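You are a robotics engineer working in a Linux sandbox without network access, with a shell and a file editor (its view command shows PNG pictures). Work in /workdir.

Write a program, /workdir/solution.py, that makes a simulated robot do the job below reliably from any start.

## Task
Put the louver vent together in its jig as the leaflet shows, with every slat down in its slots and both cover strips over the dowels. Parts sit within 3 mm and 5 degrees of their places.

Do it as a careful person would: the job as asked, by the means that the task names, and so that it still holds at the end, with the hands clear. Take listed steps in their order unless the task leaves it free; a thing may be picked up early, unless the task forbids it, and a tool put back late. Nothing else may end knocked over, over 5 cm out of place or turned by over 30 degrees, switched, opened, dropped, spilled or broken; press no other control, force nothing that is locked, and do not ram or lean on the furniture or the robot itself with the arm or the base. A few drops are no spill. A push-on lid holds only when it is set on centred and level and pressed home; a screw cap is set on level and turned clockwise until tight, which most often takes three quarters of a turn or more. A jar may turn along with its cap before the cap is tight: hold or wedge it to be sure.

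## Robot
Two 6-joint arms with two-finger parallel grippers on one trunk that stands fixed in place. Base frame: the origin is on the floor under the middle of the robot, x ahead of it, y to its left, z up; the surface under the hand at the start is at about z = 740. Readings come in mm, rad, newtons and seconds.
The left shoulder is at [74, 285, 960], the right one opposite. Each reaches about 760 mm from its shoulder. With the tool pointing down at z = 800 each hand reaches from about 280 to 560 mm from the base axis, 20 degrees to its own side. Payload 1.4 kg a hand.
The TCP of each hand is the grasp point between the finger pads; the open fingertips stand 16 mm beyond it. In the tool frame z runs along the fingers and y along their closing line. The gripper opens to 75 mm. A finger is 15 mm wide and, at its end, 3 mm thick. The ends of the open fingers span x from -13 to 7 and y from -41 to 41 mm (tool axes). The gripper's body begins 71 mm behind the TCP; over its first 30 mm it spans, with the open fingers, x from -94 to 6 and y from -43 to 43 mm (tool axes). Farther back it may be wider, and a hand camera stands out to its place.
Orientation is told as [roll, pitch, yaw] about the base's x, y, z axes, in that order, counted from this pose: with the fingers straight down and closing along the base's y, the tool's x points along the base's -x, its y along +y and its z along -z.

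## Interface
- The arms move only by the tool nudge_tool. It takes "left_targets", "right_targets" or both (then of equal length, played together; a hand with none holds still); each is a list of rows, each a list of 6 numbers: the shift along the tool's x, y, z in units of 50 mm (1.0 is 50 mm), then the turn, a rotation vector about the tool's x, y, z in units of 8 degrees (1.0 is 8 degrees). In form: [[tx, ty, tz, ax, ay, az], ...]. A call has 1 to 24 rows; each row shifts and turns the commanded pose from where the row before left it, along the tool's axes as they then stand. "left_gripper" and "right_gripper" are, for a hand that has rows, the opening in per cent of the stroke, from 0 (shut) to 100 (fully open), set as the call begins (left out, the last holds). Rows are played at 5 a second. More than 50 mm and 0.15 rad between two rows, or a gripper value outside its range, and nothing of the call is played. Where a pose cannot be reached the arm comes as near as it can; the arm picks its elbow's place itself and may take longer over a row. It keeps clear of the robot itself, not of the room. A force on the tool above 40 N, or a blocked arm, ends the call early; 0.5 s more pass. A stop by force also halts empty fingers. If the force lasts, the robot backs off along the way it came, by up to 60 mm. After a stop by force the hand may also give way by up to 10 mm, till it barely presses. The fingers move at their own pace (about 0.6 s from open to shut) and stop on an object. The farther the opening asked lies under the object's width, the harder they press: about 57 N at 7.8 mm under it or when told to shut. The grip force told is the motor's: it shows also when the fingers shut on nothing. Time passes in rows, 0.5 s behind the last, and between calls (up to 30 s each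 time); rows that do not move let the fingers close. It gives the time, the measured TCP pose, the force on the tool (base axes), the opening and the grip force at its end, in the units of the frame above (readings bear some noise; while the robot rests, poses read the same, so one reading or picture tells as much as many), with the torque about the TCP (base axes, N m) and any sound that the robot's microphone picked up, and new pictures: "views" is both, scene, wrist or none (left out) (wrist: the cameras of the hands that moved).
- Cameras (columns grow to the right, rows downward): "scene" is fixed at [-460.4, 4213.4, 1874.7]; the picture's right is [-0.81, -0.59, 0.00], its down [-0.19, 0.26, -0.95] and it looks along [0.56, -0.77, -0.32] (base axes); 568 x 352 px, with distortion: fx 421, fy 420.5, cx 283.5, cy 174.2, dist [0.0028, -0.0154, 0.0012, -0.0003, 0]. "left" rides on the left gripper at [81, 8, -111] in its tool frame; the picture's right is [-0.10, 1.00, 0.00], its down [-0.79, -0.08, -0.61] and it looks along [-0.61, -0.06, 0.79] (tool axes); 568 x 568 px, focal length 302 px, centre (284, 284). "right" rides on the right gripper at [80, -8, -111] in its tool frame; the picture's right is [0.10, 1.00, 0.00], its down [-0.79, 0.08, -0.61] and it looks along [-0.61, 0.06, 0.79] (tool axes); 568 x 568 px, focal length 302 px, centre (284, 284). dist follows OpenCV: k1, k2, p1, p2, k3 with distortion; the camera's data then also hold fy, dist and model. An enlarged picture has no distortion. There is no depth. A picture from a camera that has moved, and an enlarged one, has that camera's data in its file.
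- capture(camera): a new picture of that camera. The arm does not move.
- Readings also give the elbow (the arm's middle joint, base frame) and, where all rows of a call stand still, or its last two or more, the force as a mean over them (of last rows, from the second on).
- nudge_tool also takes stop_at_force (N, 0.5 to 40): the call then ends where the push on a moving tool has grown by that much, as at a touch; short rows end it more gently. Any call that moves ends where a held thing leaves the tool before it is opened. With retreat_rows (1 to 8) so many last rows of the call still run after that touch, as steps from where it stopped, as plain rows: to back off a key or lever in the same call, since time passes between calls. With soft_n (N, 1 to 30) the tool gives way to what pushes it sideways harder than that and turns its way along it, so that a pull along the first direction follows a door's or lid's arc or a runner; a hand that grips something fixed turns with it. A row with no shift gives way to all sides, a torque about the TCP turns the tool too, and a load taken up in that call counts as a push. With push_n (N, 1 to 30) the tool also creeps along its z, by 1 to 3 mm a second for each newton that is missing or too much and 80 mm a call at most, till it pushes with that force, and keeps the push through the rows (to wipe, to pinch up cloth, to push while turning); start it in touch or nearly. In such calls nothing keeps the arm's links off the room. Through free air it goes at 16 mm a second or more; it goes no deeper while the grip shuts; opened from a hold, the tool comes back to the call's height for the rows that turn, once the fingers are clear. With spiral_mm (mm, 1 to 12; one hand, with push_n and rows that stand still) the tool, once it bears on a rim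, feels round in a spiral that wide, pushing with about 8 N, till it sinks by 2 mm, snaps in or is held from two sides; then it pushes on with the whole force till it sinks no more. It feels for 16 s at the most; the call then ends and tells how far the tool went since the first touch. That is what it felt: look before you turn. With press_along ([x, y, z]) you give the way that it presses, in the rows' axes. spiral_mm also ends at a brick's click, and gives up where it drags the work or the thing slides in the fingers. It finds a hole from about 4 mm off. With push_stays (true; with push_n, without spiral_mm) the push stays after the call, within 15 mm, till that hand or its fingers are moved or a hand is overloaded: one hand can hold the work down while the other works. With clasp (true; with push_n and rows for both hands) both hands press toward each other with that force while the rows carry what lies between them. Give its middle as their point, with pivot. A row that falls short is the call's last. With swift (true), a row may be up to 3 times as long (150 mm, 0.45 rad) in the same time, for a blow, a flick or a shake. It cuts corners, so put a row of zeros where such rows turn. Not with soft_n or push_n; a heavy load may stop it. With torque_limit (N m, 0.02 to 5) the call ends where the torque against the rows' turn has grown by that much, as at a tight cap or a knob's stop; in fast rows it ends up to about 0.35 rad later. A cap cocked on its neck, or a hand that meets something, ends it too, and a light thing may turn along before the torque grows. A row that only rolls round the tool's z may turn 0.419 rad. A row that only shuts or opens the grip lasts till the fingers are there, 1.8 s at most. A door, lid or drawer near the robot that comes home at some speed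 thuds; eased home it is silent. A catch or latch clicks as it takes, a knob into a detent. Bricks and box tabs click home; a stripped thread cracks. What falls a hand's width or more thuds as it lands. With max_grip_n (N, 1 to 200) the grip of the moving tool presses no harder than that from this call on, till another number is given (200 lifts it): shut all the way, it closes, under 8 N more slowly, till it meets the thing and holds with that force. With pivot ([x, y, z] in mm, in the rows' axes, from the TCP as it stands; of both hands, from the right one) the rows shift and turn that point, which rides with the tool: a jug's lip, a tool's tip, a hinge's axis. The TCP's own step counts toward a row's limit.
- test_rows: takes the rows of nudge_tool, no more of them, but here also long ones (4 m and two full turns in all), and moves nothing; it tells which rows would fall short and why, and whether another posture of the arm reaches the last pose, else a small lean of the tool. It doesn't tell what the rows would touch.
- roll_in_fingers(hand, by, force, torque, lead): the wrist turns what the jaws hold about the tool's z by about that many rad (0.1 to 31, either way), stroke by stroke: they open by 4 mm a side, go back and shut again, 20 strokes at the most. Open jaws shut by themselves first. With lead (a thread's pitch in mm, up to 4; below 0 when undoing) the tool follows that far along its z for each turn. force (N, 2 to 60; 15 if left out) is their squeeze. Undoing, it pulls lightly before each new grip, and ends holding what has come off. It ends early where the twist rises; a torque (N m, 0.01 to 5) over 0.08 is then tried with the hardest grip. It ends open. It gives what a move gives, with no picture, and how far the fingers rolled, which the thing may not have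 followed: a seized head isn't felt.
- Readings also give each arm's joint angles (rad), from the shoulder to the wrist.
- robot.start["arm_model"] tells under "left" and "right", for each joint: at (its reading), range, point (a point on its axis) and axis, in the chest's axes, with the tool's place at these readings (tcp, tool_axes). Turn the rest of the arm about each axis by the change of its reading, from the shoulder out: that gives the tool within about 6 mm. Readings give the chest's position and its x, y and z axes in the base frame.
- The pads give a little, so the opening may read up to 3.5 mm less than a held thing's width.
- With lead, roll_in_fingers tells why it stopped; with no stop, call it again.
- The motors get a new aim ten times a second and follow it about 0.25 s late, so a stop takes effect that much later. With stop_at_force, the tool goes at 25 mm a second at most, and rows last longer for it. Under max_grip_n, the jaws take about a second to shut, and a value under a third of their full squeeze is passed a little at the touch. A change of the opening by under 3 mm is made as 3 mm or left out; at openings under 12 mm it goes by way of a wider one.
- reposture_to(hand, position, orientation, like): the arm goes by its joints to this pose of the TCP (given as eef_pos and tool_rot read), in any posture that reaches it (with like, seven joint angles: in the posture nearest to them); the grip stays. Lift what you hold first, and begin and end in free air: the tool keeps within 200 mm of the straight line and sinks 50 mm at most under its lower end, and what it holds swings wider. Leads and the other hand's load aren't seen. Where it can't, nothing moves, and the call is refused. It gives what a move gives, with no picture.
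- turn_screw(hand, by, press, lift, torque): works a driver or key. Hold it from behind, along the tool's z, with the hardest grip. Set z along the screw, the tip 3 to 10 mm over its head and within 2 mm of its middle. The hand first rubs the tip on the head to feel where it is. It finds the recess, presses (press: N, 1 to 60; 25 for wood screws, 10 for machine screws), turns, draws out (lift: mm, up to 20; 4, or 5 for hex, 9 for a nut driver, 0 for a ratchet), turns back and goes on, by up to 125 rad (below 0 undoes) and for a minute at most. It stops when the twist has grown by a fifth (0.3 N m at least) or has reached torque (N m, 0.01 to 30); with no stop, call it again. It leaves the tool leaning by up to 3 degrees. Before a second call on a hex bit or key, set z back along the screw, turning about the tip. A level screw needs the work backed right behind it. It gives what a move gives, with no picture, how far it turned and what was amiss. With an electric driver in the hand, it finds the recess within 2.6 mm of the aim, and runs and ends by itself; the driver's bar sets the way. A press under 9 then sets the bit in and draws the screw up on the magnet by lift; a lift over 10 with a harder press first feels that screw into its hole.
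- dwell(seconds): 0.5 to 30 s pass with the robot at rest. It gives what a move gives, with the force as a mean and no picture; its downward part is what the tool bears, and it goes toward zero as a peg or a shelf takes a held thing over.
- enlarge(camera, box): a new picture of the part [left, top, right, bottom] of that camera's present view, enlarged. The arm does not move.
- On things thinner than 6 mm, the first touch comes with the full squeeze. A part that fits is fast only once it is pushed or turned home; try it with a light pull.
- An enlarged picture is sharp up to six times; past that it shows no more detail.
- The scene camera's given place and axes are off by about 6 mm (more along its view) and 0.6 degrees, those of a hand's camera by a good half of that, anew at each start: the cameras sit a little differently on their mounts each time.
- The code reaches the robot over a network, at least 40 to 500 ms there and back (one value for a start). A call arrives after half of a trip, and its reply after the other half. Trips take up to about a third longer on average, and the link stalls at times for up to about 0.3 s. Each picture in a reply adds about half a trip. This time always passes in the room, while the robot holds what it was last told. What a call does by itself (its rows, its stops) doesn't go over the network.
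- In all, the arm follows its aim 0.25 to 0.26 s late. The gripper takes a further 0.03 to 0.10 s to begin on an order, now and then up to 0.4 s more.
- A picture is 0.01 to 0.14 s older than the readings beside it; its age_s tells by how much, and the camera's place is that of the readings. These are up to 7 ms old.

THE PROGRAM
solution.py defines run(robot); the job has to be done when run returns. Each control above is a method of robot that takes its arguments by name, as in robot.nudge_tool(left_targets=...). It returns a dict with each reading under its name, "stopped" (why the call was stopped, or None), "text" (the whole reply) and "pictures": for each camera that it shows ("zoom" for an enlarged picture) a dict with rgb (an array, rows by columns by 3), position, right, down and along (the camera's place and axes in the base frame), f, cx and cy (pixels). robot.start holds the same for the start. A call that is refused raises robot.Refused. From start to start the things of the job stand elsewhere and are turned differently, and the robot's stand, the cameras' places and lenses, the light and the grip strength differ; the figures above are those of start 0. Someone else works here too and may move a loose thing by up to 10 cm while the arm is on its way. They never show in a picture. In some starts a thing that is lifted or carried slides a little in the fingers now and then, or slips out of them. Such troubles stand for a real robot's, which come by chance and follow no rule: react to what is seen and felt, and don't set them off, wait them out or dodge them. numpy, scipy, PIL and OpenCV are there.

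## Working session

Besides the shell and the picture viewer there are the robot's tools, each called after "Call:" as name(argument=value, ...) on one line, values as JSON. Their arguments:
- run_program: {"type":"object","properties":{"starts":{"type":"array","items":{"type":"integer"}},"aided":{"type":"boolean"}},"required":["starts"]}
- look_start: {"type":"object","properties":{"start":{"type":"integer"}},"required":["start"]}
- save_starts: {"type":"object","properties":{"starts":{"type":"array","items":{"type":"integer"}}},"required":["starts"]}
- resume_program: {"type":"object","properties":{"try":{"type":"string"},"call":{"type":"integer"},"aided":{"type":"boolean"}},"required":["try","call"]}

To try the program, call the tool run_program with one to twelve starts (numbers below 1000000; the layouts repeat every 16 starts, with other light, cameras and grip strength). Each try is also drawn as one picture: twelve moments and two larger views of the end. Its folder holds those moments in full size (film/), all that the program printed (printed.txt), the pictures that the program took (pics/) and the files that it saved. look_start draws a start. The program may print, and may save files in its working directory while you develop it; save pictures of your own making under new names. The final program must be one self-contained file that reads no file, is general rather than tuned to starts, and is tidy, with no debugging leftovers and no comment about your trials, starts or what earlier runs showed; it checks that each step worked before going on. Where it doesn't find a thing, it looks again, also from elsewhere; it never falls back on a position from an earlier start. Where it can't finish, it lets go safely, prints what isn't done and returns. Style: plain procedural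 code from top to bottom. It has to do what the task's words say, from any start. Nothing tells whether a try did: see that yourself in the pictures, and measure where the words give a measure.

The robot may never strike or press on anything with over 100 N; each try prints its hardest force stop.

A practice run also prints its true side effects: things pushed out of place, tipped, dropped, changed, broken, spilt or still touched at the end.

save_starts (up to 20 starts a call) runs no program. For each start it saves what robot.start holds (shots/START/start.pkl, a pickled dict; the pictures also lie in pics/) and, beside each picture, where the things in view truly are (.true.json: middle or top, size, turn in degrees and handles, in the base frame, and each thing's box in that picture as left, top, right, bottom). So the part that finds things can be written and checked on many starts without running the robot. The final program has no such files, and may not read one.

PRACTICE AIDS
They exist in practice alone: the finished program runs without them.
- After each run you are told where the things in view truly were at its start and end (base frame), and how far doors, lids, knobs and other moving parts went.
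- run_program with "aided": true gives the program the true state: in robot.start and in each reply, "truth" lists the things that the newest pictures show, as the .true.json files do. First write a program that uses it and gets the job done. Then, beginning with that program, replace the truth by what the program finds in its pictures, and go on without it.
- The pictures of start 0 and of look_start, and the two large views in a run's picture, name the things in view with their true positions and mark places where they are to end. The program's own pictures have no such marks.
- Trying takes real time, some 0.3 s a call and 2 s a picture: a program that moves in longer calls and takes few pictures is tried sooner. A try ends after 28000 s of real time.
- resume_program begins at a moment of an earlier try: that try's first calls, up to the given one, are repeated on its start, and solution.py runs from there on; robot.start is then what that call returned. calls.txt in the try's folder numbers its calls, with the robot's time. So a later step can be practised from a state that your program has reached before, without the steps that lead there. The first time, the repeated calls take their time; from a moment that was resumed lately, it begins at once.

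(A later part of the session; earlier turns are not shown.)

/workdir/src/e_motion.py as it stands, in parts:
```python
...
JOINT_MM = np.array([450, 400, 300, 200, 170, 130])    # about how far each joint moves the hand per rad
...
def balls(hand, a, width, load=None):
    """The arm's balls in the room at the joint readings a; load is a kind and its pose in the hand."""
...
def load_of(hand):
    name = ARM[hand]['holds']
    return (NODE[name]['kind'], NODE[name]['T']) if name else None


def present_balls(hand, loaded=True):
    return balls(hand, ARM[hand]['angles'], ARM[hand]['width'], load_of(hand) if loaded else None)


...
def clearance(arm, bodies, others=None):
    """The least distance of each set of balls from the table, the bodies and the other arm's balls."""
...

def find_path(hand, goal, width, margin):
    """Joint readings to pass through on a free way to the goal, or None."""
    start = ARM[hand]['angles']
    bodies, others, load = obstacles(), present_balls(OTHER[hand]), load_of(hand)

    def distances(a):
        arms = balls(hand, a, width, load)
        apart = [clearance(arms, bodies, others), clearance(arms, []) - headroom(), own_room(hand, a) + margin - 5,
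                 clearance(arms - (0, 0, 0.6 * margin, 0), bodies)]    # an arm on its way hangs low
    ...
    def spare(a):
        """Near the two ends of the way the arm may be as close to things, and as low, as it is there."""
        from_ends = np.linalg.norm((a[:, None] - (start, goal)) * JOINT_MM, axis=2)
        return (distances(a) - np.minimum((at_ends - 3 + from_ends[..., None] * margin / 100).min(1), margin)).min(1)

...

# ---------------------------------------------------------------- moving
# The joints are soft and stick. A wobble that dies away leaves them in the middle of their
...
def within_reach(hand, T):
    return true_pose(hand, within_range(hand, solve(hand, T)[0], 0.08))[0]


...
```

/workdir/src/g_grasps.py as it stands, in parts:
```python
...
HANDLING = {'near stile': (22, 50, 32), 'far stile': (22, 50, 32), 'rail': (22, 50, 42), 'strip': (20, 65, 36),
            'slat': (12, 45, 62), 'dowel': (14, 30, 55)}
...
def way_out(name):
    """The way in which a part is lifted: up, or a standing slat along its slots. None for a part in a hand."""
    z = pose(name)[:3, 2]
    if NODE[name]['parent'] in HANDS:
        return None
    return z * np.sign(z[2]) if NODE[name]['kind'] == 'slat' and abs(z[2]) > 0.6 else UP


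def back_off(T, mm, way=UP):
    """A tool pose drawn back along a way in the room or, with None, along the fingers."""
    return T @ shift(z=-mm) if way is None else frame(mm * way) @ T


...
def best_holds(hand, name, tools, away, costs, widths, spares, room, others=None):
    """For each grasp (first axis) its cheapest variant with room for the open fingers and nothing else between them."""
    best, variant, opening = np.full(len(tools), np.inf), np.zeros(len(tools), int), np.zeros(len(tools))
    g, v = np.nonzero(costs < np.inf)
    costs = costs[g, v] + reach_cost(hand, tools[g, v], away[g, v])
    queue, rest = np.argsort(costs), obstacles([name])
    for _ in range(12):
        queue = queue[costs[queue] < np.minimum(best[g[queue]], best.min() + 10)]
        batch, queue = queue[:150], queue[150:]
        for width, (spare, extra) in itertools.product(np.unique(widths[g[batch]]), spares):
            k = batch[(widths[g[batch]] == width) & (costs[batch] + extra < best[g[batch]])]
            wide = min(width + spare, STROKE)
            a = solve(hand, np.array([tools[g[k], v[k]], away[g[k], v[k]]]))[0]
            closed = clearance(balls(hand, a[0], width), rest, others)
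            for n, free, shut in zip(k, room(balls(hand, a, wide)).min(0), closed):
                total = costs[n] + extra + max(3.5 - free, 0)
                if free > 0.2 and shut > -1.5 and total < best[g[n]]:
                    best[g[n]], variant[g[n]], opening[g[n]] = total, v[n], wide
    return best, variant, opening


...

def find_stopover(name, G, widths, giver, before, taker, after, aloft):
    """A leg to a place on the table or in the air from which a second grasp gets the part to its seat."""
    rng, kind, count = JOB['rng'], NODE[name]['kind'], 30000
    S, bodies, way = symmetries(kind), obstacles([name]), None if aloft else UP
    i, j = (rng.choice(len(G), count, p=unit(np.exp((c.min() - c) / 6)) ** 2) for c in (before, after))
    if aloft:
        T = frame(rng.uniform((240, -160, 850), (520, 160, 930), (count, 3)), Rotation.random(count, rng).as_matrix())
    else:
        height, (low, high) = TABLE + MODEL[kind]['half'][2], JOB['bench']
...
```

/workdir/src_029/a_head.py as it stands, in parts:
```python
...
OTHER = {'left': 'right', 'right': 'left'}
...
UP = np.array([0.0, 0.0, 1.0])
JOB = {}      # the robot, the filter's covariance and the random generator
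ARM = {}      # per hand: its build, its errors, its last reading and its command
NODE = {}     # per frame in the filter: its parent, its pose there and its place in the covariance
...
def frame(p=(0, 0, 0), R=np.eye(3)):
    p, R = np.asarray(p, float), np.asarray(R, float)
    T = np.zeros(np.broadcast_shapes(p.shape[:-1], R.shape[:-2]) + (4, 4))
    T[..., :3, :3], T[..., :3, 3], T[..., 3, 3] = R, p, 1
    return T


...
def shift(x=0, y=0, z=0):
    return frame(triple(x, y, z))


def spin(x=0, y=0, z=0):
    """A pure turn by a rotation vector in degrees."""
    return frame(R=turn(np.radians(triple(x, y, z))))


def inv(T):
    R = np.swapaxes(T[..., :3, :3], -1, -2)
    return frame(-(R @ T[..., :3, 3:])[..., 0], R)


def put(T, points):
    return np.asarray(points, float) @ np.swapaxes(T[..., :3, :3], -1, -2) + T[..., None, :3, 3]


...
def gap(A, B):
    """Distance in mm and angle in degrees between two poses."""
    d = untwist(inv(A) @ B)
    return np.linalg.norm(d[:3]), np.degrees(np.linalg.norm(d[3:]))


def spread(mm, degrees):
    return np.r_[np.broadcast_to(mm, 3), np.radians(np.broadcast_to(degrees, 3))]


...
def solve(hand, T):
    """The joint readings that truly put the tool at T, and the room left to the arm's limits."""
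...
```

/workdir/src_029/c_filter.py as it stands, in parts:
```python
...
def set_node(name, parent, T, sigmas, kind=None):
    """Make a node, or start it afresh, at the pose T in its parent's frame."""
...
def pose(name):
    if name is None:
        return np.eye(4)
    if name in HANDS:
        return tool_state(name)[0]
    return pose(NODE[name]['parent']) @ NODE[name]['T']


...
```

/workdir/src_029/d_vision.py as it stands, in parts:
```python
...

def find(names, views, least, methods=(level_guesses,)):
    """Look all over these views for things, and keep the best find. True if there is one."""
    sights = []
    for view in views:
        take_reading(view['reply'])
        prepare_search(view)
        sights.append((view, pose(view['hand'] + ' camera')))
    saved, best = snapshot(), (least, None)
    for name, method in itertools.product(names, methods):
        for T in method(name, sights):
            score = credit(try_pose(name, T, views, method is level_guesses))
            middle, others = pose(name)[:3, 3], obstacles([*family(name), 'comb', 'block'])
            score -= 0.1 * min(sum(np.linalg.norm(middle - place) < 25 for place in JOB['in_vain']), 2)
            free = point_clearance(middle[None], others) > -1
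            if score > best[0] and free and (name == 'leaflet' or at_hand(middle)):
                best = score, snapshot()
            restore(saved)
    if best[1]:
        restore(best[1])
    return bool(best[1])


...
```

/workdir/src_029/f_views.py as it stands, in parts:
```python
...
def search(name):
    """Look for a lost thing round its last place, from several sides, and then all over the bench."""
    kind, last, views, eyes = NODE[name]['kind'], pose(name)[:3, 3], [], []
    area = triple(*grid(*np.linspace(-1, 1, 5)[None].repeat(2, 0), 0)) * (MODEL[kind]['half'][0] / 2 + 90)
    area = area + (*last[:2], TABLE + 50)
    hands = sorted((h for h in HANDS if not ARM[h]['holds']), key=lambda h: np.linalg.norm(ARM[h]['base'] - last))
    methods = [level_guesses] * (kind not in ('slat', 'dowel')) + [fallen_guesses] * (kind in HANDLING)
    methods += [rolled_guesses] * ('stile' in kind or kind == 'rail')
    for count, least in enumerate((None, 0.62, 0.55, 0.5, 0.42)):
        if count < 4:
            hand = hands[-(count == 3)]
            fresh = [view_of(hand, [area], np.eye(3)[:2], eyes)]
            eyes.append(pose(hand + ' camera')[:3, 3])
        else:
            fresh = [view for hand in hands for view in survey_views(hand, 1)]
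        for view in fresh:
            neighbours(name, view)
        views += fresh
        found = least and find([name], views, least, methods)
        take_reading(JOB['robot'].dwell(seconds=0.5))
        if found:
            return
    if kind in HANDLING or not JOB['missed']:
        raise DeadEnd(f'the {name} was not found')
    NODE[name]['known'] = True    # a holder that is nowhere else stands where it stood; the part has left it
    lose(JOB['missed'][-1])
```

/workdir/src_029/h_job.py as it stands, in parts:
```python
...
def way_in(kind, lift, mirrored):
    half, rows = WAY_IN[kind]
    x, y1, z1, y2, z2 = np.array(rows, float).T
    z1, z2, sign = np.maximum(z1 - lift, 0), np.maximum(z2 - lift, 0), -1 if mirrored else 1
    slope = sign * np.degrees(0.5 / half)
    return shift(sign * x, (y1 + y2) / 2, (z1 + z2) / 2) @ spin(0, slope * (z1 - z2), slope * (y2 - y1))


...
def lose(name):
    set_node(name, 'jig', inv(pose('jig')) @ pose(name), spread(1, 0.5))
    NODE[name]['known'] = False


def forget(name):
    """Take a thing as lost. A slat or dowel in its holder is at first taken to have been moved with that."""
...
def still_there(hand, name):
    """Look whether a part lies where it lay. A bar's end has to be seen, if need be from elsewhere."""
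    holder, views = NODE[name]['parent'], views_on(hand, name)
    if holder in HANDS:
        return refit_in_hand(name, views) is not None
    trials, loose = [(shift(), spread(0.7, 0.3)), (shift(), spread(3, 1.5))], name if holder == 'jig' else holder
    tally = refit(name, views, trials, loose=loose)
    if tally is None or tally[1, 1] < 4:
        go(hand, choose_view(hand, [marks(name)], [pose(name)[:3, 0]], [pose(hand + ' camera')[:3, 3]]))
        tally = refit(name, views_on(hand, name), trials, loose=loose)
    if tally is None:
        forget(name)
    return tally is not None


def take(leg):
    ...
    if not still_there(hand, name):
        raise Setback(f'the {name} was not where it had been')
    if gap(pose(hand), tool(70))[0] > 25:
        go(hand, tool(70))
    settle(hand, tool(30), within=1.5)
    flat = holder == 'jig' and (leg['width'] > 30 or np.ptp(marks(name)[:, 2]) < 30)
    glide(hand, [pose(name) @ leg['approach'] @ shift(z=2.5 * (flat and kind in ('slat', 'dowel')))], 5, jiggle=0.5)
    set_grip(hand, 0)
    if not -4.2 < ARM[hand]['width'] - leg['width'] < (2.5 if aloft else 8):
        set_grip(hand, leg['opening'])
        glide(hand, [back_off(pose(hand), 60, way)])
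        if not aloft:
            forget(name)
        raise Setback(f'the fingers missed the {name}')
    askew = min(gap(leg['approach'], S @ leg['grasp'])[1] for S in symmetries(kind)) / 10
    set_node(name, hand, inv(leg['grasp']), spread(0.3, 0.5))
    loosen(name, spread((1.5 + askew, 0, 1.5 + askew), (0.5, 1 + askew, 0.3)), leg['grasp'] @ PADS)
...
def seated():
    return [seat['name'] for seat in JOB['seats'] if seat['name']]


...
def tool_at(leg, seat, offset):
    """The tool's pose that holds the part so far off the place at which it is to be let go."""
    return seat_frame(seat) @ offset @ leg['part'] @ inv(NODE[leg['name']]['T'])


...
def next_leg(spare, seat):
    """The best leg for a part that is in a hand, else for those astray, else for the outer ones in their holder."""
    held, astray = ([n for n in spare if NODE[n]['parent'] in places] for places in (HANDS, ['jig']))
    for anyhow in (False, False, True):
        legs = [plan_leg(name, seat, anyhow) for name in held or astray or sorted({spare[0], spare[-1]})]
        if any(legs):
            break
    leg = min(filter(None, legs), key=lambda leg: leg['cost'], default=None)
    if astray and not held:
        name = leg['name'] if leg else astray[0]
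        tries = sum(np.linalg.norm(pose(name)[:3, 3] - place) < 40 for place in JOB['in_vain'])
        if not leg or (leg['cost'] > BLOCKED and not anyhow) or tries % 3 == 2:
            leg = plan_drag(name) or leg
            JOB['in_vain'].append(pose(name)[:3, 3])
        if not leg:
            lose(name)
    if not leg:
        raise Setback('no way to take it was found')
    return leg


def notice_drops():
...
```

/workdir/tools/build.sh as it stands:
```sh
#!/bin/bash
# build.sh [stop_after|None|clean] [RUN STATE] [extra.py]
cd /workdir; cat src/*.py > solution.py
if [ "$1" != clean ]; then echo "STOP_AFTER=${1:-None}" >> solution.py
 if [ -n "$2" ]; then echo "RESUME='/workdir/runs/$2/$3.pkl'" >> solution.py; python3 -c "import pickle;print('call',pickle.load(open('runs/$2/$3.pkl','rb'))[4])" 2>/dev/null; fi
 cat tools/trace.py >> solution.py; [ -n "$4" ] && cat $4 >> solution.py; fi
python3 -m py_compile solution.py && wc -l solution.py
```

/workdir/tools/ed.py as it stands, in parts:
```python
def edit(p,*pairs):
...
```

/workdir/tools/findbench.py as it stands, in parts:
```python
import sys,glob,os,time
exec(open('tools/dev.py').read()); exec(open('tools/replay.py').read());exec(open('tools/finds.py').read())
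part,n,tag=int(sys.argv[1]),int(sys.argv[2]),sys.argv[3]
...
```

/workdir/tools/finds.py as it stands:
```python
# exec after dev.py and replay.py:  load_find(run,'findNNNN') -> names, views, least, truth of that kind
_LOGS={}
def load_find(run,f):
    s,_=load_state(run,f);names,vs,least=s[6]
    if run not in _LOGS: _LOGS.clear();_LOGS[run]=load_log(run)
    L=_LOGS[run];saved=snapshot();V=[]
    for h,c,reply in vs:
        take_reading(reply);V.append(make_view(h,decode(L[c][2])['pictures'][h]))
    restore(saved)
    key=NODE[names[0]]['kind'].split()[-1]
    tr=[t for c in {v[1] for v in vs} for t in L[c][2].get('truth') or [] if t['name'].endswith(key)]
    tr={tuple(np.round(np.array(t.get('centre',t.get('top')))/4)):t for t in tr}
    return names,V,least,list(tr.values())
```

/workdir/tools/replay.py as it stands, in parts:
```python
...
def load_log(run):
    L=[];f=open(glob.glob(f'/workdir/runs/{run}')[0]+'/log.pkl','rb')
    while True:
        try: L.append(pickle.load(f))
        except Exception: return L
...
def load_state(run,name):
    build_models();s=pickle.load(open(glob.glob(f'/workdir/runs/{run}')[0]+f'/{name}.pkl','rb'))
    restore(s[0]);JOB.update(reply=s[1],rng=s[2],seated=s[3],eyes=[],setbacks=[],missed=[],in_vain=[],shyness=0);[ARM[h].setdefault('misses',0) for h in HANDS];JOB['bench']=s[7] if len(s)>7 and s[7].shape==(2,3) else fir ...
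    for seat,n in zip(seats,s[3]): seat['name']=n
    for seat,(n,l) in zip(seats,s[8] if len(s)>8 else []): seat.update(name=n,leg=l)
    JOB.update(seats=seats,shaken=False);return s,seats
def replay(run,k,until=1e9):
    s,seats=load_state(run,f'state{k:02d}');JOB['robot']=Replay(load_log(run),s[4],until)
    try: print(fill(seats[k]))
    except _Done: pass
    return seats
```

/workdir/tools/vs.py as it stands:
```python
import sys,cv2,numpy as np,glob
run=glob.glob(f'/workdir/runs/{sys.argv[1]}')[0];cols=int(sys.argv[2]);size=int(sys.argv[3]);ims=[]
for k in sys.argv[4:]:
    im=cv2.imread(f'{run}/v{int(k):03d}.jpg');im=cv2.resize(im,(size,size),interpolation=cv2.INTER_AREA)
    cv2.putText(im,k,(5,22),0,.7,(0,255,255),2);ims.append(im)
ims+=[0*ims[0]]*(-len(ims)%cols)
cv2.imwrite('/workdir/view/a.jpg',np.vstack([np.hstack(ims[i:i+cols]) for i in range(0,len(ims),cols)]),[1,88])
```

```bash
cd /workdir && for f in runs/0[12][0-9]_*/trace.txt runs/030_*/trace.txt; do if grep -q "search \['comb'\]\|search \['block'\]" $f; then echo "== $f"; grep -A6 -B3 "search \['comb'\]\|search \['block'\]" $f | grep "SETBACK\|search\|find" | cut -c1-130; fi; done
```

```text
== runs/020_start100/trace.txt
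[305] SETBACK in take : the dowel 1 was not where it had been
[306]   search ['block']
[314]   find ['block'] True [('block', [438.0, -332.0, 751.0], 174)] v 79 80
== runs/020_start103/trace.txt
[273] SETBACK in take : the dowel 1 was not where it had been
[274]   search ['block']
[282]   find ['block'] True [('block', [423.0, -377.0, 751.0], -155)] v 74 75
[362] SETBACK in take : the dowel 2 was not where it had been
[363]   search ['block']
[371]   find ['block'] True [('block', [425.0, -376.0, 751.0], -153)] v 96 97
[379] SETBACK in take : the dowel 4 was not where it had been
[380]   search ['block']
[387]   find ['block'] True [('block', [425.0, -376.0, 751.0], -154)] v 102 103
== runs/020_start96/trace.txt
[334] SETBACK in take : the dowel 4 was not where it had been
[335]   search ['block']
[341]   find ['block'] False [] v 83 84
[345]   find ['block'] True [('block', [437.0, -413.0, 751.0], 147)] v 83 85
[354] SETBACK in take : the dowel 4 was not where it had been
[355]   search ['block']
[361]   find ['block'] True [('block', [399.0, -389.0, 751.0], -33)] v 90 91
[370] SETBACK in take : the dowel 4 was not where it had been
[371]   search ['block']
[379]   find ['block'] True [('block', [438.0, -413.0, 751.0], 147)] v 96 97
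[388] SETBACK in take : the dowel 2 was not where it had been
[389]   search ['block']
[396]   find ['block'] True [('block', [400.0, -389.0, 751.0], -33)] v 102 103
[906] SETBACK in take : the slat 1 was not where it had been
[907]   search ['comb']
[915]   find ['comb'] True [('comb', [401.0, -189.0, 750.0], 97)] v 230 231
== runs/021_start100/trace.txt
[479] SETBACK in take : the dowel 3 was not where it had been
[480]   search ['block']
[488]   find ['block'] False [] v 123 124
[492]   find ['block'] False [] v 123 125
[497]   find ['block'] False [] v 123 126
[543]   find ['block'] True [('block', [436.0, -332.0, 751.0], 174)] v 123 139
[553] SETBACK in take : the dowel 3 was not where it had been
[554]   search ['block']
[563]   find ['block'] False [] v 144 145
[567]   find ['block'] False [] v 144 146
[572]   find ['block'] False [] v 144 147
[618]   find ['block'] True [('block', [435.0, -332.0, 751.0], 174)] v 144 160
[818] SETBACK in take : the dowel 3 was not where it had been
[819]   search ['block']
[826]   find ['block'] False [] v 199 200
[831]   find ['block'] False [] v 199 201
[835]   find ['block'] False [] v 199 202
[881]   find ['block'] False [] v 199 215
== runs/021_start107/trace.txt
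[486] SETBACK in take : the dowel 3 was not where it had been
[487]   search ['block']
[495]   find ['block'] False [] v 108 109
[499]   find ['block'] False [] v 108 110
[504]   find ['block'] False [] v 108 111
[548]   find ['block'] False [] v 108 124
== runs/022_start215/trace.txt
[362] SETBACK in take : the dowel 4 was not where it had been
[363]   search ['block']
[371]   find ['block'] False [] v 84 85
[375]   find ['block'] True [('block', [340.0, -415.0, 751.0], 26)] v 84 86
== runs/024_start403/trace.txt
[788] SETBACK in take : the slat 7 was not where it had been
[789]   search ['comb']
[797]   find ['comb'] True [('comb', [473.0, -250.0, 750.0], -94)] v 195 196
== runs/024_start404/trace.txt
[710] SETBACK in take : the slat 3 was not where it had been
[711]   search ['comb']
[718]   find ['comb'] False [] v 179 180
[723]   find ['comb'] True [('comb', [460.0, -192.0, 750.0], 85)] v 179 181
[796] SETBACK in take : the fingers missed the slat 2
[797]   search ['comb']
[805]   find ['comb'] True [('comb', [460.0, -191.0, 750.0], 85)] v 201 202
== runs/024_start405/trace.txt
[851] SETBACK in take : the slat 3 was not where it had been
[852]   search ['comb']
[859]   find ['comb'] True [('comb', [397.0, -262.0, 750.0], 97)] v 184 185
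[964] SETBACK in take : the slat 2 was not where it had been
[965]   search ['comb']
[972]   find ['comb'] True [('comb', [397.0, -252.0, 750.0], 97)] v 214 215
== runs/024_start407/trace.txt
[417] SETBACK in take : the dowel 3 was not where it had been
[418]   search ['block']
[426]   find ['block'] False [] v 101 102
[430]   find ['block'] True [('block', [423.0, -377.0, 751.0], 26)] v 101 103
== runs/030_start1012/trace.txt
[890] SETBACK in take : the slat 1 was not where it had been
[891]   search ['comb']
[899]   find ['comb'] False [] v 231 232
[903]   find ['comb'] False [] v 231 233
[907]   find ['comb'] True [('comb', [376.0, -477.0, 750.0], 0)] v 231 234
[918] SETBACK in take : the slat 1 was not where it had been
[919]   search ['comb']
[926]   find ['comb'] False [] v 239 240
[930]   find ['comb'] False [] v 239 241
[934]   find ['comb'] False [] v 239 242
[979]   find ['comb'] False [] v 239 255
[981]   search ['slat 1']
== runs/030_start1032/trace.txt
[828] SETBACK in take : the slat 2 was not where it had been
[829]   search ['comb']
[837]   find ['comb'] False [] v 196 197
[842]   find ['comb'] False [] v 196 198
[847]   find ['comb'] False [] v 196 199
[892]   find ['comb'] True [('comb', [273.0, -244.0, 750.0], -88)] v 196 212
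```

```bash
cd /workdir && awk -F'[][]' '($2>=196 && $2<=300)' runs/030_start1012/trace.txt | grep -v "settle\|  off " | cut -c1-190; cat > /tmp/c5.py <<'E'
exec(open('tools/dev.py').read()); exec(open('tools/replay.py').read())
L=load_log('030_start1012');last={}
for i,(n,k,r) in enumerate(L[:300]):
    tr=r.get('truth') or []
    s=[(t['name'][-4:],)+tuple(int(round(x)) for x in t.get('centre',t.get('top'))) for t in tr if ('comb' in t['name'] or ('rail' in t['name']) and t.get('centre',t.get('top'))[0]>600)]
    for x in s:
        if i>190 and last.get(x[0])!=x: print(i,n,[k_ for k_ in k if 'targets' in k_],x)
        last[x[0]]=x
E
python3 /tmp/c5.py | cut -c1-200 | tail -40
```

```text
[196]   grip l 54 -> 53.8 0.0N
[203]   refit rail 1 True v [53, 55] moved [-0.7  0.6 -0.6 -0.2  0.  -0.1] tally [63, 72, 16, 25] [59, 71, 4, 6]
[203] SEAT 3 right rail t=470 cpu=28
[204] LEG rail 2 right cost 11.4 tip [-31.4   0.    1.9] z [0.71, 0.0, -0.71] open 66 askew 33 lift 0.0 rel 54
[209]   refit rail 2 True v [57] moved [ 0.5  0.1 -0.2  0.2  0.   0.1] tally [63, 73, 3, 3]
[212]   refit rail 2 True v [58] moved [-0.1  0.4  0.2  0.  -0.   0. ] tally [50, 68, 20, 25]
[217]   STOPPED stopped in row 1 (right hand): the held thing left the tool; the commanded pose is now the measured one
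[217]   grip r 0 -> 0.0 32.8N
[218]   grip r 66 -> 66.6 0.2N
[219] SETBACK in take : the fingers missed the rail 2
[220]   search ['rail 2']
[227]   find ['rail 2'] True [('rail 2', [766.0, -81.0, 759.0], 85)] v 59 60
[229] LEG DRAG rail 2 right cost -5.7 at [-83.1  -0.1  22.6] z [0.72, 0.43, -0.54] by [-147.5 -117.6    0. ] to [ 661.9 -216.3  759. ]
[229]   drag []
[229]   park ['left']
[235]   refit rail 2 True v [62] moved [ 0.4 -0.6 -0.6  0.1 -0.1  0.2] tally [75, 98, 8, 18]
[245]   search ['rail 2']
[252]   find ['rail 2'] False [] v 63 64
[257]   find ['rail 2'] True [('rail 2', [765.0, -81.0, 759.0], 85)] v 63 65
[259] LEG DRAG rail 2 right cost -4.3 at [-98.9  -0.5  20.6] z [0.56, 0.61, -0.56] by [ -88.6 -105.3    0. ] to [ 710.9 -195.5  759. ]
[259]   drag []
[259]   park ['left']
[264]   refit rail 2 True v [67] moved [ 0.2 -0.4 -0.2  0.  -0.  -0.1] tally [50, 55, 10, 16]
[271]   search ['rail 2']
[279]   find ['rail 2'] True [('rail 2', [768.0, -127.0, 760.0], 64)] v 68 69
[281] LEG rail 2 right cost 10.3 tip [-46.8   0.    1.9] z [0.71, 0.0, -0.71] open 66 askew 30 lift 0.0 rel 54
[285]   refit rail 2 True v [71] moved [ 1.8  0.2 -1.8  0.2  0.   0.1] tally [63, 75, 6, 13]
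[289]   grip r 0 -> 37.8 52.6N
[293]   refit rail 2 True v [72] moved [ -2.4   0.4 -14.2   0.7   0.6  -0.1] tally [36, 63, 1, 4]
[294] LEG rail 2 right cost 0.0 tip [-44.6  -0.3  15.7] z [0.71, -0.01, -0.7] lift 0.0 rel 54
217 nudge_tool ['right_targets'] ('rail', 751, -88, 759)
218 nudge_tool ['right_targets'] ('rail', 757, -89, 759)
241 nudge_tool ['right_targets'] ('rail', 756, -90, 759)
248 capture [] ('comb', 435, -203, 750)
268 nudge_tool ['right_targets'] ('rail', 759, -136, 759)
289 nudge_tool ['right_targets'] ('rail', 774, -137, 764)
290 nudge_tool ['right_targets'] ('rail', 764, -139, 772)
291 nudge_tool ['right_targets'] ('rail', 760, -140, 807)
292 dwell [] ('rail', 760, -140, 808)
295 nudge_tool ['right_targets'] ('rail', 628, -50, 843)
```

```bash
cd /workdir && python3 - <<'E'
exec(open('/workdir/tools/ed.py').read())
edit('src/g_grasps.py',
("            closed = clearance(balls(hand, a[0], width), rest, others)\n",
 "            closed = np.minimum(*(clearance(balls(hand, a[0], w), rest, others) for w in (width, (width + wide) / 2)))\n"))
edit('src/h_job.py',
("< (2.5 if aloft else 8):","< (2.5 if aloft or kind == 'slat' else 8):"),
("    if tally is None or tally[1, 1] < 4:","    if tally is None or tally[1, 1] < 4 or tally[1, 0] < 2:"),
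('''        if not leg:
            lose(name)
    if not leg:
        raise Setback''','''        if not leg:
            lose(name)
    elif not leg and not held:
        forget(spare[0])
    if not leg:
        JOB['shyness'] /= 2
        raise Setback'''))
edit('src/d_vision.py',
('''def find(names, views, least, methods=(level_guesses,)):
    """Look all over these views for things, and keep the best find. True if there is one."""''',
'''def find(names, views, least, methods=(level_guesses,), within=np.inf):
    """Look in these views for things within so many mm of their last places. Keep the best find; True if any."""'''),
('''        for T in method(name, sights):
            score''','''        for T in [T for T in method(name, sights) if gap(T, pose(name))[0] < within]:
            score'''))
edit('src/f_views.py',
('''    """Look for a lost thing round its last place, from several sides, and then all over the bench."""
    kind, last, views, eyes = NODE[name]['kind'], pose(name)[:3, 3], [], []
''','''    """Look for a lost thing round its last place, from several sides, and then all over the bench.

    A holder in which a part was missed is only looked for close by. If it is not found, the part has left it."""
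    kind, last, views, eyes = NODE[name]['kind'], pose(name)[:3, 3], [], []
    holder = kind not in HANDLING and bool(JOB['missed'])
'''),
("enumerate((None, 0.62, 0.55, 0.5, 0.42)):","enumerate((None, 0.62, 0.55, 0.5) + (0.42,) * (not holder)):"),
("find([name], views, least, methods)","find([name], views, least, methods, 150 if holder else np.inf)"),
("    if kind in HANDLING or not JOB['missed']:\n","    if not holder:\n"),
("    NODE[name]['known'] = True    # a holder that is nowhere else stands where it stood; the part has left it\n","    NODE[name]['known'] = True\n"))
E
diff -r src_029 src; awk 'length>120' src/*.py; cat src/c_filter.py | sed -n 1,75p
```

```text
diff -r src_029/d_vision.py src/d_vision.py
607,608c607,608
< def find(names, views, least, methods=(level_guesses,)):
<     """Look all over these views for things, and keep the best find. True if there is one."""
---
> def find(names, views, least, methods=(level_guesses,), within=np.inf):
>     """Look in these views for things within so many mm of their last places. Keep the best find; True if any."""
616c616
<         for T in method(name, sights):
---
>         for T in [T for T in method(name, sights) if gap(T, pose(name))[0] < within]:
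diff -r src_029/e_motion.py src/e_motion.py
117,118c117,121
<     def free(a, b):
<         return spare(np.linspace(a, b, int(np.linalg.norm((a - b) * JOINT_MM) / 18) + 3)).min() > 0
---
>     def tightest(a, b):
>         """The least room on the straight way between two postures, and the posture that has it."""
>         postures = np.linspace(a, b, int(np.linalg.norm((a - b) * JOINT_MM) / 18) + 3)
>         room = spare(postures)
>         return room.min(), postures[room.argmin()]
122c125
<     if free(start, goal):
---
>     if tightest(start, goal)[0] > 0:
139c142,145
<                 if not checked[i, j] and not free(nodes[i], nodes[j]):
---
>                 least, where = (1, None) if checked[i, j] else tightest(nodes[i], nodes[j])
>                 if least <= 0:
>                     to = cdist(nodes * JOINT_MM, [where * JOINT_MM])
>                     costs[(to + to.T) ** 2 - apart ** 2 < (60 - 3 * least) ** 2] *= 1.5    # steps that pass close by
144c150
<                     if free(nodes[way[way.index(k) - 1]], nodes[way[way.index(k) + 1]]):
---
>                     if tightest(nodes[way[way.index(k) - 1]], nodes[way[way.index(k) + 1]])[0] > 0:
diff -r src_029/f_views.py src/f_views.py
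125c125,127
<     """Look for a lost thing round its last place, from several sides, and then all over the bench."""
---
>     """Look for a lost thing round its last place, from several sides, and then all over the bench.
> 
>     A holder in which a part was missed is only looked for close by. If it is not found, the part has left it."""
126a129
>     holder = kind not in HANDLING and bool(JOB['missed'])
132c135
<     for count, least in enumerate((None, 0.62, 0.55, 0.5, 0.42)):
---
>     for count, least in enumerate((None, 0.62, 0.55, 0.5) + (0.42,) * (not holder)):
142c145
<         found = least and find([name], views, least, methods)
---
>         found = least and find([name], views, least, methods, 150 if holder else np.inf)
146c149
<     if kind in HANDLING or not JOB['missed']:
---
>     if not holder:
148c151
<     NODE[name]['known'] = True    # a holder that is nowhere else stands where it stood; the part has left it
---
>     NODE[name]['known'] = True
diff -r src_029/g_grasps.py src/g_grasps.py
128c128
<             closed = clearance(balls(hand, a[0], width), rest, others)
---
>             closed = np.minimum(*(clearance(balls(hand, a[0], w), rest, others) for w in (width, (width + wide) / 2)))
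diff -r src_029/h_job.py src/h_job.py
116c116
<     if tally is None or tally[1, 1] < 4:
---
>     if tally is None or tally[1, 1] < 4 or tally[1, 0] < 2:
142c142
<     if not -4.2 < ARM[hand]['width'] - leg['width'] < (2.5 if aloft else 8):
---
>     if not -4.2 < ARM[hand]['width'] - leg['width'] < (2.5 if aloft or kind == 'slat' else 8):
403a404,405
>     elif not leg and not held:
>         forget(spare[0])
404a407
>         JOB['shyness'] /= 2


# ---------------------------------------------------------------- the filter
# Each node is a frame that hangs on a parent: the floor (None), a hand or another node. Its error
# is a twist in its own axes. A hand's true pose follows from its reading and the arm's errors.

PLAY = spread(1.2, 0.2)        # what the arm's error model leaves over at any one posture


def new_states(sigmas):
    P = JOB['P']
    JOB['P'] = np.pad(P, (0, len(sigmas)))
    at = slice(len(P), len(P) + len(sigmas))
    JOB['P'][at, at] = np.diag(np.square(sigmas))
    return at


def set_node(name, parent, T, sigmas, kind=None):
    """Make a node, or start it afresh, at the pose T in its parent's frame."""
    if name not in NODE:
        NODE[name] = dict(at=new_states(sigmas), kind=kind)
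    at, P = NODE[name]['at'], JOB['P']
    P[at], P[:, at] = 0, 0
    P[at, at] = np.diag(np.square(sigmas))
    NODE[name].update(parent=parent, T=T, known=True)


def loosen(name, sigmas, about=np.eye(4)):
    """Add doubt to a node, told in a frame that has the given pose in the node's own."""
    at, root = NODE[name]['at'], adjoint(about) * sigmas
    JOB['P'][at, at] += root @ root.T


def start_filter(start):
    JOB.update(P=np.zeros((0, 0)), rng=np.random.default_rng(1), shyness=0, bench=None, in_vain=[])
    for hand in HANDS:
        learn_arm(start, hand)
        ARM[hand].update(read=reading(start, hand), command=reading(start, hand), bias=np.zeros(6),
                         at=new_states([0.035] * 6 + [0, 0.002, 0.003, 0.025, 0.025, 0.02]))
        set_node(hand + ' base', None, np.eye(4), np.zeros(6))
        loosen(hand + ' base', spread(6, 1.2), frame(ARM[hand]['base'] + UP * ARM[hand]['shoulder'][1]))
        set_node(hand + ' play', None, np.eye(4), PLAY)
        mount = inv(ARM[hand]['read']) @ camera_pose(start['pictures'][hand])
        set_node(hand + ' camera', hand, mount, spread(3, 0.45))
    take_reading(start)


def reading(reply, hand):
    R = Rotation.from_euler('xyz', reply[hand + '_tool_rot']).as_matrix() @ np.diag([-1.0, 1.0, -1.0])
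    return frame(reply[hand + '_eef_pos'], R)


def camera_pose(picture):
    axes = np.c_[picture['right'], picture['down'], picture['along']]
    return frame(picture['position'], Rotation.from_matrix(axes).as_matrix())


def take_reading(reply):
    """Follow the arms to their new readings; the farther one went, the less its play is known."""
    JOB['reply'] = {key: value for key, value in reply.items() if key != 'pictures'}
    for hand in HANDS:
        arm, node = ARM[hand], NODE[hand + ' play']
        T = reading(reply, hand)
        mm, degrees = gap(arm['read'], T)
        far = mm / 200 + degrees / 35
        keep = np.exp(-far ** 2 / (far + 0.5))
        node['T'] = twist(keep * untwist(node['T']))
        JOB['P'][node['at']] *= keep
        JOB['P'][:, node['at']] *= keep
        loosen(hand + ' play', PLAY * np.sqrt(1 - keep ** 2))
        arm.update(read=T, angles=angles(hand, T)[0], width=reply[hand + '_width'], true=None)


def tool_state(hand):
    arm = ARM[hand]
```

```bash
cd /workdir && cat > /tmp/c9.py <<'E'
exec(open('tools/dev.py').read()); exec(open('tools/replay.py').read()); exec(open('tools/finds.py').read())
run='030_start1032'
names,V,least,tr=load_find(run,'find0678')
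print(find(names,V,least,[fallen_guesses]),pose('slat 3')[:3,3],pose('slat 3')[:3,:3].round(2).tolist())
seat=JOB['seats'][13];JOB['setbacks']=[1]
def tell(leg):
    if 'touch' in leg: return f"DRAG {leg['hand']} cost {leg['cost']:.1f} by {leg['move'][:3,3]} to {leg['goal'][:3,3]}"
    G=leg['grasp'];return f"{leg['name']} {leg['hand']} cost {leg['cost']:.1f} tip {put(G,[(0,0,16)])[0]} z {G[:3,2].round(2).tolist()} open {leg.get('opening')} world z {(pose(leg['name'])@leg['approach'])[:3,2]}"
for k in range(5):
    t=time.time();print(tell(next_leg(['slat 1','slat 2','slat 3'],seat)),round(time.time()-t,1));JOB['in_vain']=[]
E
python3 /tmp/c9.py
```

```text
True [ 250.49 -204.25  763.42] [[0.02, -0.0, 1.0], [-0.99, 0.14, 0.02], [-0.14, -0.99, 0.0]]
slat 3 left cost 14.3 tip [-68.78  -1.1    0.  ] z [0.41, 0.91, -0.0] open 56.0 world z [ 0.01 -0.28 -0.96] 1.9
slat 3 left cost 14.6 tip [-80.18   0.29  -0.  ] z [0.21, 0.98, -0.0] open 56.0 world z [ 0.   -0.07 -1.  ] 1.9
slat 3 left cost 14.5 tip [-68.72  -2.27   0.  ] z [0.57, 0.82, -0.0] open 56.0 world z [ 0.01 -0.46 -0.89] 2.0
slat 3 left cost 14.8 tip [-68.78  -1.1    0.  ] z [0.41, 0.91, -0.0] open 56.0 world z [ 0.01 -0.28 -0.96] 1.9
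slat 3 left cost 14.6 tip [-80.14  -1.1    0.  ] z [0.41, 0.91, -0.0] open 56.0 world z [ 0.01 -0.28 -0.96] 1.9
```

```bash
cd /workdir && cat > /tmp/c10.py <<'E'
exec(open('tools/dev.py').read()); exec(open('tools/replay.py').read())
new=find_path
src=open('src_029/e_motion.py').read()
exec(src[src.index('def find_path'):src.index('# ---------------------------------------------------------------- moving')]);old=find_path
R=[]
def both(hand,T,w,tag):
    goal=solve(hand,within_reach(hand,T))[0]
    if clearance(balls(hand,goal,w,load_of(hand)),[],present_balls(OTHER[hand]))<30:
        h=OTHER[hand];P=frame(ARM[h]['base']+965*UP)@spin(z=60*np.sign(ARM[h]['base'][1]))@shift(x=235)@spin(y=185);ARM[h].update(angles=solve(h,P)[0],true=None)
    o=[]
    for f in (old,new):
        t=time.process_time();r=f(hand,goal,w,26);o+=[np.nan if r is None else np.linalg.norm(np.diff(r,axis=0)*JOINT_MM,axis=1).sum(),time.process_time()-t]
    R.append(o)
    if np.isnan(o).any(): print(tag,np.round(o,1),flush=True)
    ARM[hand].update(angles=goal,true=None)
for run in sorted(glob.glob('runs/02[24]_*')+glob.glob('runs/030_*'))[::2]:
    run=os.path.basename(run)
    for k in (0,1,2,3,5,9,14,16,17):
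        try: s,seats=load_state(run,f'state{k:02d}')
        except Exception as e: continue
        seat=seats[k];spare=[n for n,d in NODE.items() if d['kind']==seat['kind'] and n not in seated()]
        try: leg=next_leg(spare,seat)
        except Setback: print(run,k,'NONE');continue
        if 'approach' not in leg: print(run,k,'DRAG');continue
        hand,name=leg['hand'],leg['name']
        both(hand,back_off(pose(name)@leg['approach'],70,way_out(name)),leg['opening'],(run,k,'take'))
        set_node(name,hand,inv(leg['grasp']),spread(.3,.5));ARM[hand].update(holds=name,width=leg['width'])
        T=leg['stopover']@leg['grasp'] if 'stopover' in leg else tool_at(leg,seat,way_in(seat['kind'],leg['part'][2,3] if seat['kind'] in('slat','strip') else 0,0)[0])
        both(hand,T if leg.get('aloft',True) else back_off(T,40),leg['width'],(run,k,'put'))
R=np.array(R);ok=~np.isnan(R).any(1)
print(len(R),'fails',np.isnan(R).sum(0)[[0,2]],'mean',R[ok].mean(0),'max ratio',np.sort(R[ok,2]/R[ok,0])[-5:])
E
timeout 560 python3 /tmp/c10.py
```

```text
('022_start211', 16, 'put') [  nan   2.4 666.4   0.2]
('022_start211', 17, 'put') [  nan   3.6 817.3   3.2]
('024_start413', 17, 'put') [  nan   2.6 604.8   0.2]
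('030_start1000', 16, 'put') [  nan   2.8 581.5   0.3]
('030_start1014', 16, 'take') [nan 3.6 nan 3.8]
('030_start1016', 3, 'take') [  nan   2.  435.1   0.1]
('030_start1016', 16, 'put') [  nan   2.8 529.    0.3]
272 fails [7 1] mean [504.87   0.14 509.06   0.12] max ratio [1.11 1.11 1.14 1.15 1.19]
```

```bash
cd /workdir && tools/build.sh None 030_start1032 state15
```

```text
call 954
2547 solution.py
```

Call:
resume_program(try="030_start1032", call=954, aided=true)

```text
start 1032: the program ran to its end; ended at 2592 s after 204 calls; force stops 0; side effects: none; picture: runs/031_start1032/film.png
truly, at the start (base frame, mm): slotted stile middle [526.0, 78.0, 759.0], turned -89.0 degrees; short rail middle [491.0, -271.0, 759.0], turned -95.0 degrees; cover strip middle [424.0, 434.0, 746.0], turned 0.0 degrees; slotted stile middle [366.0, 341.0, 759.0], turned -8.0 degrees; short rail middle [664.0, -325.0, 759.0], turned 46.0 degrees; cover strip middle [424.0, 551.0, 746.0], turned -20.0 degrees; louver slat middle [197.0, -249.0, 766.0], turned 90.0 degrees; louver slat middle [225.0, -248.0, 766.0], turned 90.0 degrees; louver slat middle [253.0, -246.0, 766.0], turned 90.0 degrees; louver slat middle [281.0, -245.0, 766.0], turned 90.0 degrees; louver slat middle [309.0, -244.0, 766.0], turned 90.0 degrees; louver slat middle [337.0, -242.0, 766.0], turned 90.0 degrees; louver slat middle [365.0, -241.0, 766.0], turned 90.0 degrees; louver slat middle [393.0, -239.0, 766.0], turned 90.0 degrees; dowel middle [257.0, -383.0, 774.0], turned -110.0 degrees; dowel middle [299.0, -399.0, 774.0], turned -110.0 degrees
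truly, at the end (base frame, mm): slotted stile middle [259.0, 70.0, 771.0], turned -90.0 degrees; short rail middle [359.0, 220.0, 771.0], turned -180.0 degrees; cover strip middle [460.0, 70.0, 796.0], turned -90.0 degrees; slotted stile middle [461.0, 71.0, 771.0], turned -90.0 degrees; short rail middle [360.0, -79.0, 771.0], turned 0.0 degrees; cover strip middle [259.0, 71.0, 796.0], turned -90.0 degrees; louver slat middle [360.0, -5.0, 772.0], turned -90.0 degrees; louver slat middle [359.0, 25.0, 772.0], turned -90.0 degrees; louver slat middle [360.0, -36.0, 772.0], turned -90.0 degrees; louver slat middle [360.0, 56.0, 772.0], turned -90.0 degrees; louver slat middle [360.0, 86.0, 772.0], turned -90.0 degrees; louver slat middle [361.0, 117.0, 772.0], turned -90.0 degrees; louver slat middle [359.0, 147.0, 772.0], turned -90.0 degrees; louver slat middle [361.0, 178.0, 772.0], turned -90.0 degrees; dowel middle [461.0, 220.0, 781.0], turned 76.0 degrees; dowel middle [461.0, -78.0, 781.0], turned 60.0 degrees
seated 18
```

```bash
cd /workdir && grep -v "settle\|  off " runs/031_start1032/trace.txt | cut -c1-170; ls runs | tail -3; diff -rq src src_029
```

```text
[954] SEAT 15 slat 8 from the left t=1793 cpu=1
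[955] LEG slat 1 right cost 10.3 tip [-0.7  0.   7.5] z [0.21, 0.0, -0.98] open 26 askew 20 lift 26.0 rel 15
[957]   TEXT right hand out of reach, approached as far as the arm can: row 1 (row 1: the arm would meet the robot's body; short by 5.0 mm and 0.035 rad)
[957] SETBACK in go : the arm was stopped
[958] SETBACK in next_leg : no way to take it was found
[959]   search ['comb']
[968]   find ['comb'] False [] v 228 229
[972]   find ['comb'] False [] v 228 230
[976]   find ['comb'] False [] v 228 231
[978]   search ['slat 1']
[985]   find ['slat 1'] True [('slat 1', [325.0, -33.0, 786.0], -177)] v 232 233
[987] LEG DRAG slat 1 left cost -1.7 at [-42.   -7.1  -1.3] z [-0.03, -0.4, -0.92] by [28.2 94.   0. ] to [364.   35.4 785.9]
[987]   drag []
[987]   park ['right']
[992]   refit slat 1 False v [234] moved [0. 0. 0. 0. 0. 0.] tally [12, 36, 6, 14]
[997]   refit slat 1 True v [236] moved [-2.   1.2  0.7  1.2  1.1  1.1] tally [34, 48, 18, 22]
[1007]   search ['slat 1']
[1015]   find ['slat 1'] False [] v 237 238
[1019]   find ['slat 1'] True [('slat 1', [413.0, 335.0, 749.0], -179)] v 237 239
[1021] LEG slat 1 left cost 17.9 tip [-23.4  -1.1   0. ] z [0.41, 0.91, -0.0] open 56 askew 0 stop [404.9  82.1 904.3] aloft True
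[1026]   refit slat 1 True v [241] moved [-3.7  6.9 -3.7 -1.2  1.7  1.5] tally [41, 42, 11, 18]
[1030]   grip l 0 -> 34.6 57.1N
[1033] LEG slat 1 left cost 14.7 tip [-23.4  -1.1   0. ] z [0.41, 0.91, -0.0] stop [394.8 152.2 861.6] aloft True
[1037] LEG slat 1 right cost 10.7 tip [-0.7  0.   7.7] z [-0.21, 0.0, -0.98] open 26 askew 0 lift 26.0 rel 15
[1041]   refit slat 1 True v [242] moved [-3.  -0.1  0.3  0.6 -0.4  0. ] tally [40, 66, 3, 4]
[1045]   grip r 0 -> 5.0 56.7N
[1046]   grip l 55 -> 54.8 0.0N
[1048] LEG slat 1 right cost 5.0 tip [-0.7  0.   7.7] z [-0.21, 0.0, -0.98] lift 26.0 rel 14
[1055]   refit slat 1 True v [243, 244] moved [ 1.4 -0.4  2.1 -0.2 -1.  -0.5] tally [27, 49, 14, 15] [21, 31, 1, 2]
[1067]   refit slat 1 True v [245, 246] moved [-0.1  0.  -0.4  0.2  0.  -0.2] tally [37, 46, 8, 9] [21, 32, 0, 2]
[1068]   grip r 14 -> 13.9 0.0N
[1073]   refit slat 1 True v [247, 248] moved [ 0.8 -0.  -1.4  3.1 -0.  -0.1] tally [16, 16, 0, 0] [31, 40, 2, 2]
[1073] SEAT 16 far strip t=2027 cpu=25
[1074] LEG strip 1 left cost 1.1 tip [-0.7  0.  -2. ] z [0.21, 0.0, -0.98] open 54 askew 0 lift 0.0 rel 50
[1078]   refit strip 1 True v [249] moved [ 0.1 -0.4  0.2  0.  -0.   0. ] tally [47, 49, 10, 11]
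[1082]   grip l 0 -> 33.0 57.6N
[1086]   refit strip 1 True v [250] moved [ 0.6  0.2 -1.  -0.  -0.4 -0.2] tally [37, 44, 0, 0]
[1087] LEG strip 1 left cost 0.0 tip [-1.3 -0.2 -1.1] z [0.2, 0.0, -0.98] lift 0.0 rel 49
[1097]   refit strip 1 True v [251, 252] moved [ 0.6 -0.2  1.  -0.8  0.7 -0.1] tally [62, 99, 12, 17] [36, 44, 0, 0]
[1106]   refit strip 1 True v [254, 255] moved [-0.  -0.1 -0.2 -0.4  0.1  0. ] tally [49, 86, 17, 22] [32, 43, 0, 0]
[1107]   grip l 49 -> 49.2 0.1N
[1113]   refit strip 1 True v [257, 258] moved [ 0.  -1.  -0.8 -1.  -0.   0.1] tally [52, 93, 17, 22] [44, 49, 7, 8]
[1113] SEAT 17 near strip t=2117 cpu=31
[1114] LEG strip 2 left cost 1.3 tip [-0.7  0.  -2. ] z [0.21, 0.0, -0.98] open 54 askew 0 lift 0.0 rel 50
[1118]   refit strip 2 True v [260] moved [ 0.   0.  -0.1  0.  -0.   0.1] tally [45, 46, 10, 11]
[1122]   grip l 0 -> 33.0 56.9N
[1126]   refit strip 2 True v [261] moved [ 0.1  0.1 -2.   0.1 -0.3 -0.1] tally [40, 45, 0, 0]
[1127] LEG strip 2 left cost 0.0 tip [-0.8 -0.1 -0. ] z [0.2, -0.0, -0.98] lift 0.0 rel 49
[1127]   park ['right']
[1140]   refit strip 2 True v [263, 264] moved [ 1.1 -0.1  0.6  0.5  0.4 -0. ] tally [53, 85, 15, 20] [41, 45, 0, 0]
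[1151]   refit strip 2 True v [266, 267] moved [-0.6  0.  -0.1 -0.5  0.1  0.1] tally [46, 55, 9, 14] [38, 43, 0, 0]
[1152]   grip l 49 -> 48.8 0.0N
[1158]   refit strip 2 True v [269, 270] moved [ 0.4 -0.5  0.1  0.  -0.  -0. ] tally [90, 101, 16, 21] [43, 50, 8, 9]
[1158] END 18 t=2239 cpu=36 rss=368
030_start1016
030_start1032
031_start1032
Files src/d_vision.py and src_029/d_vision.py differ
Files src/e_motion.py and src_029/e_motion.py differ
Files src/f_views.py and src_029/f_views.py differ
Files src/g_grasps.py and src_029/g_grasps.py differ
Files src/h_job.py and src_029/h_job.py differ
```

View /workdir/runs/031_start1032/film.png

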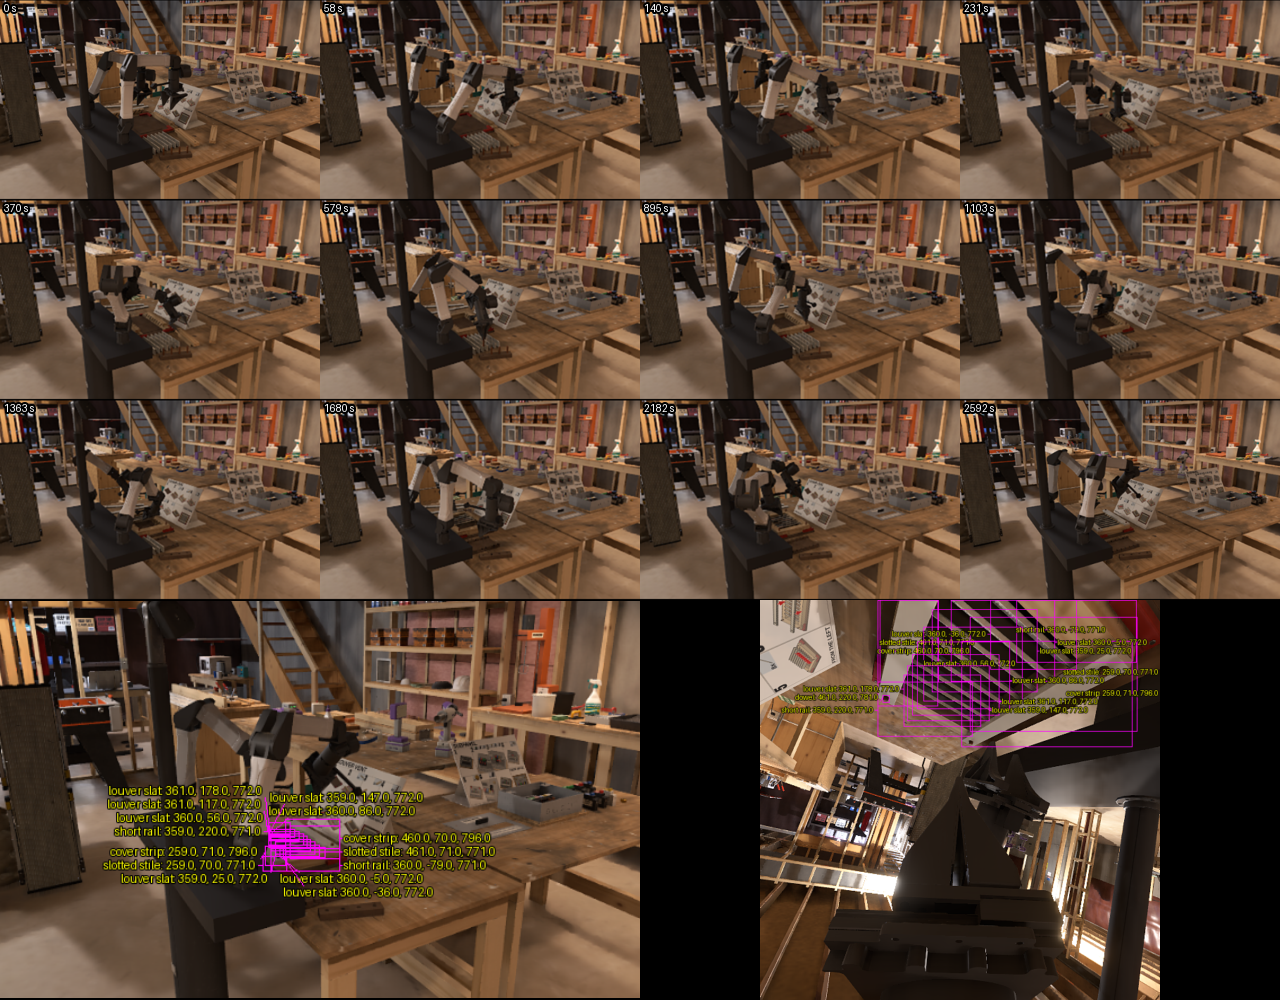

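```bash
cd /workdir && python3 tools/vs.py 031_start1032 2 760 232 233 234 236
```

```text
(no output)
```

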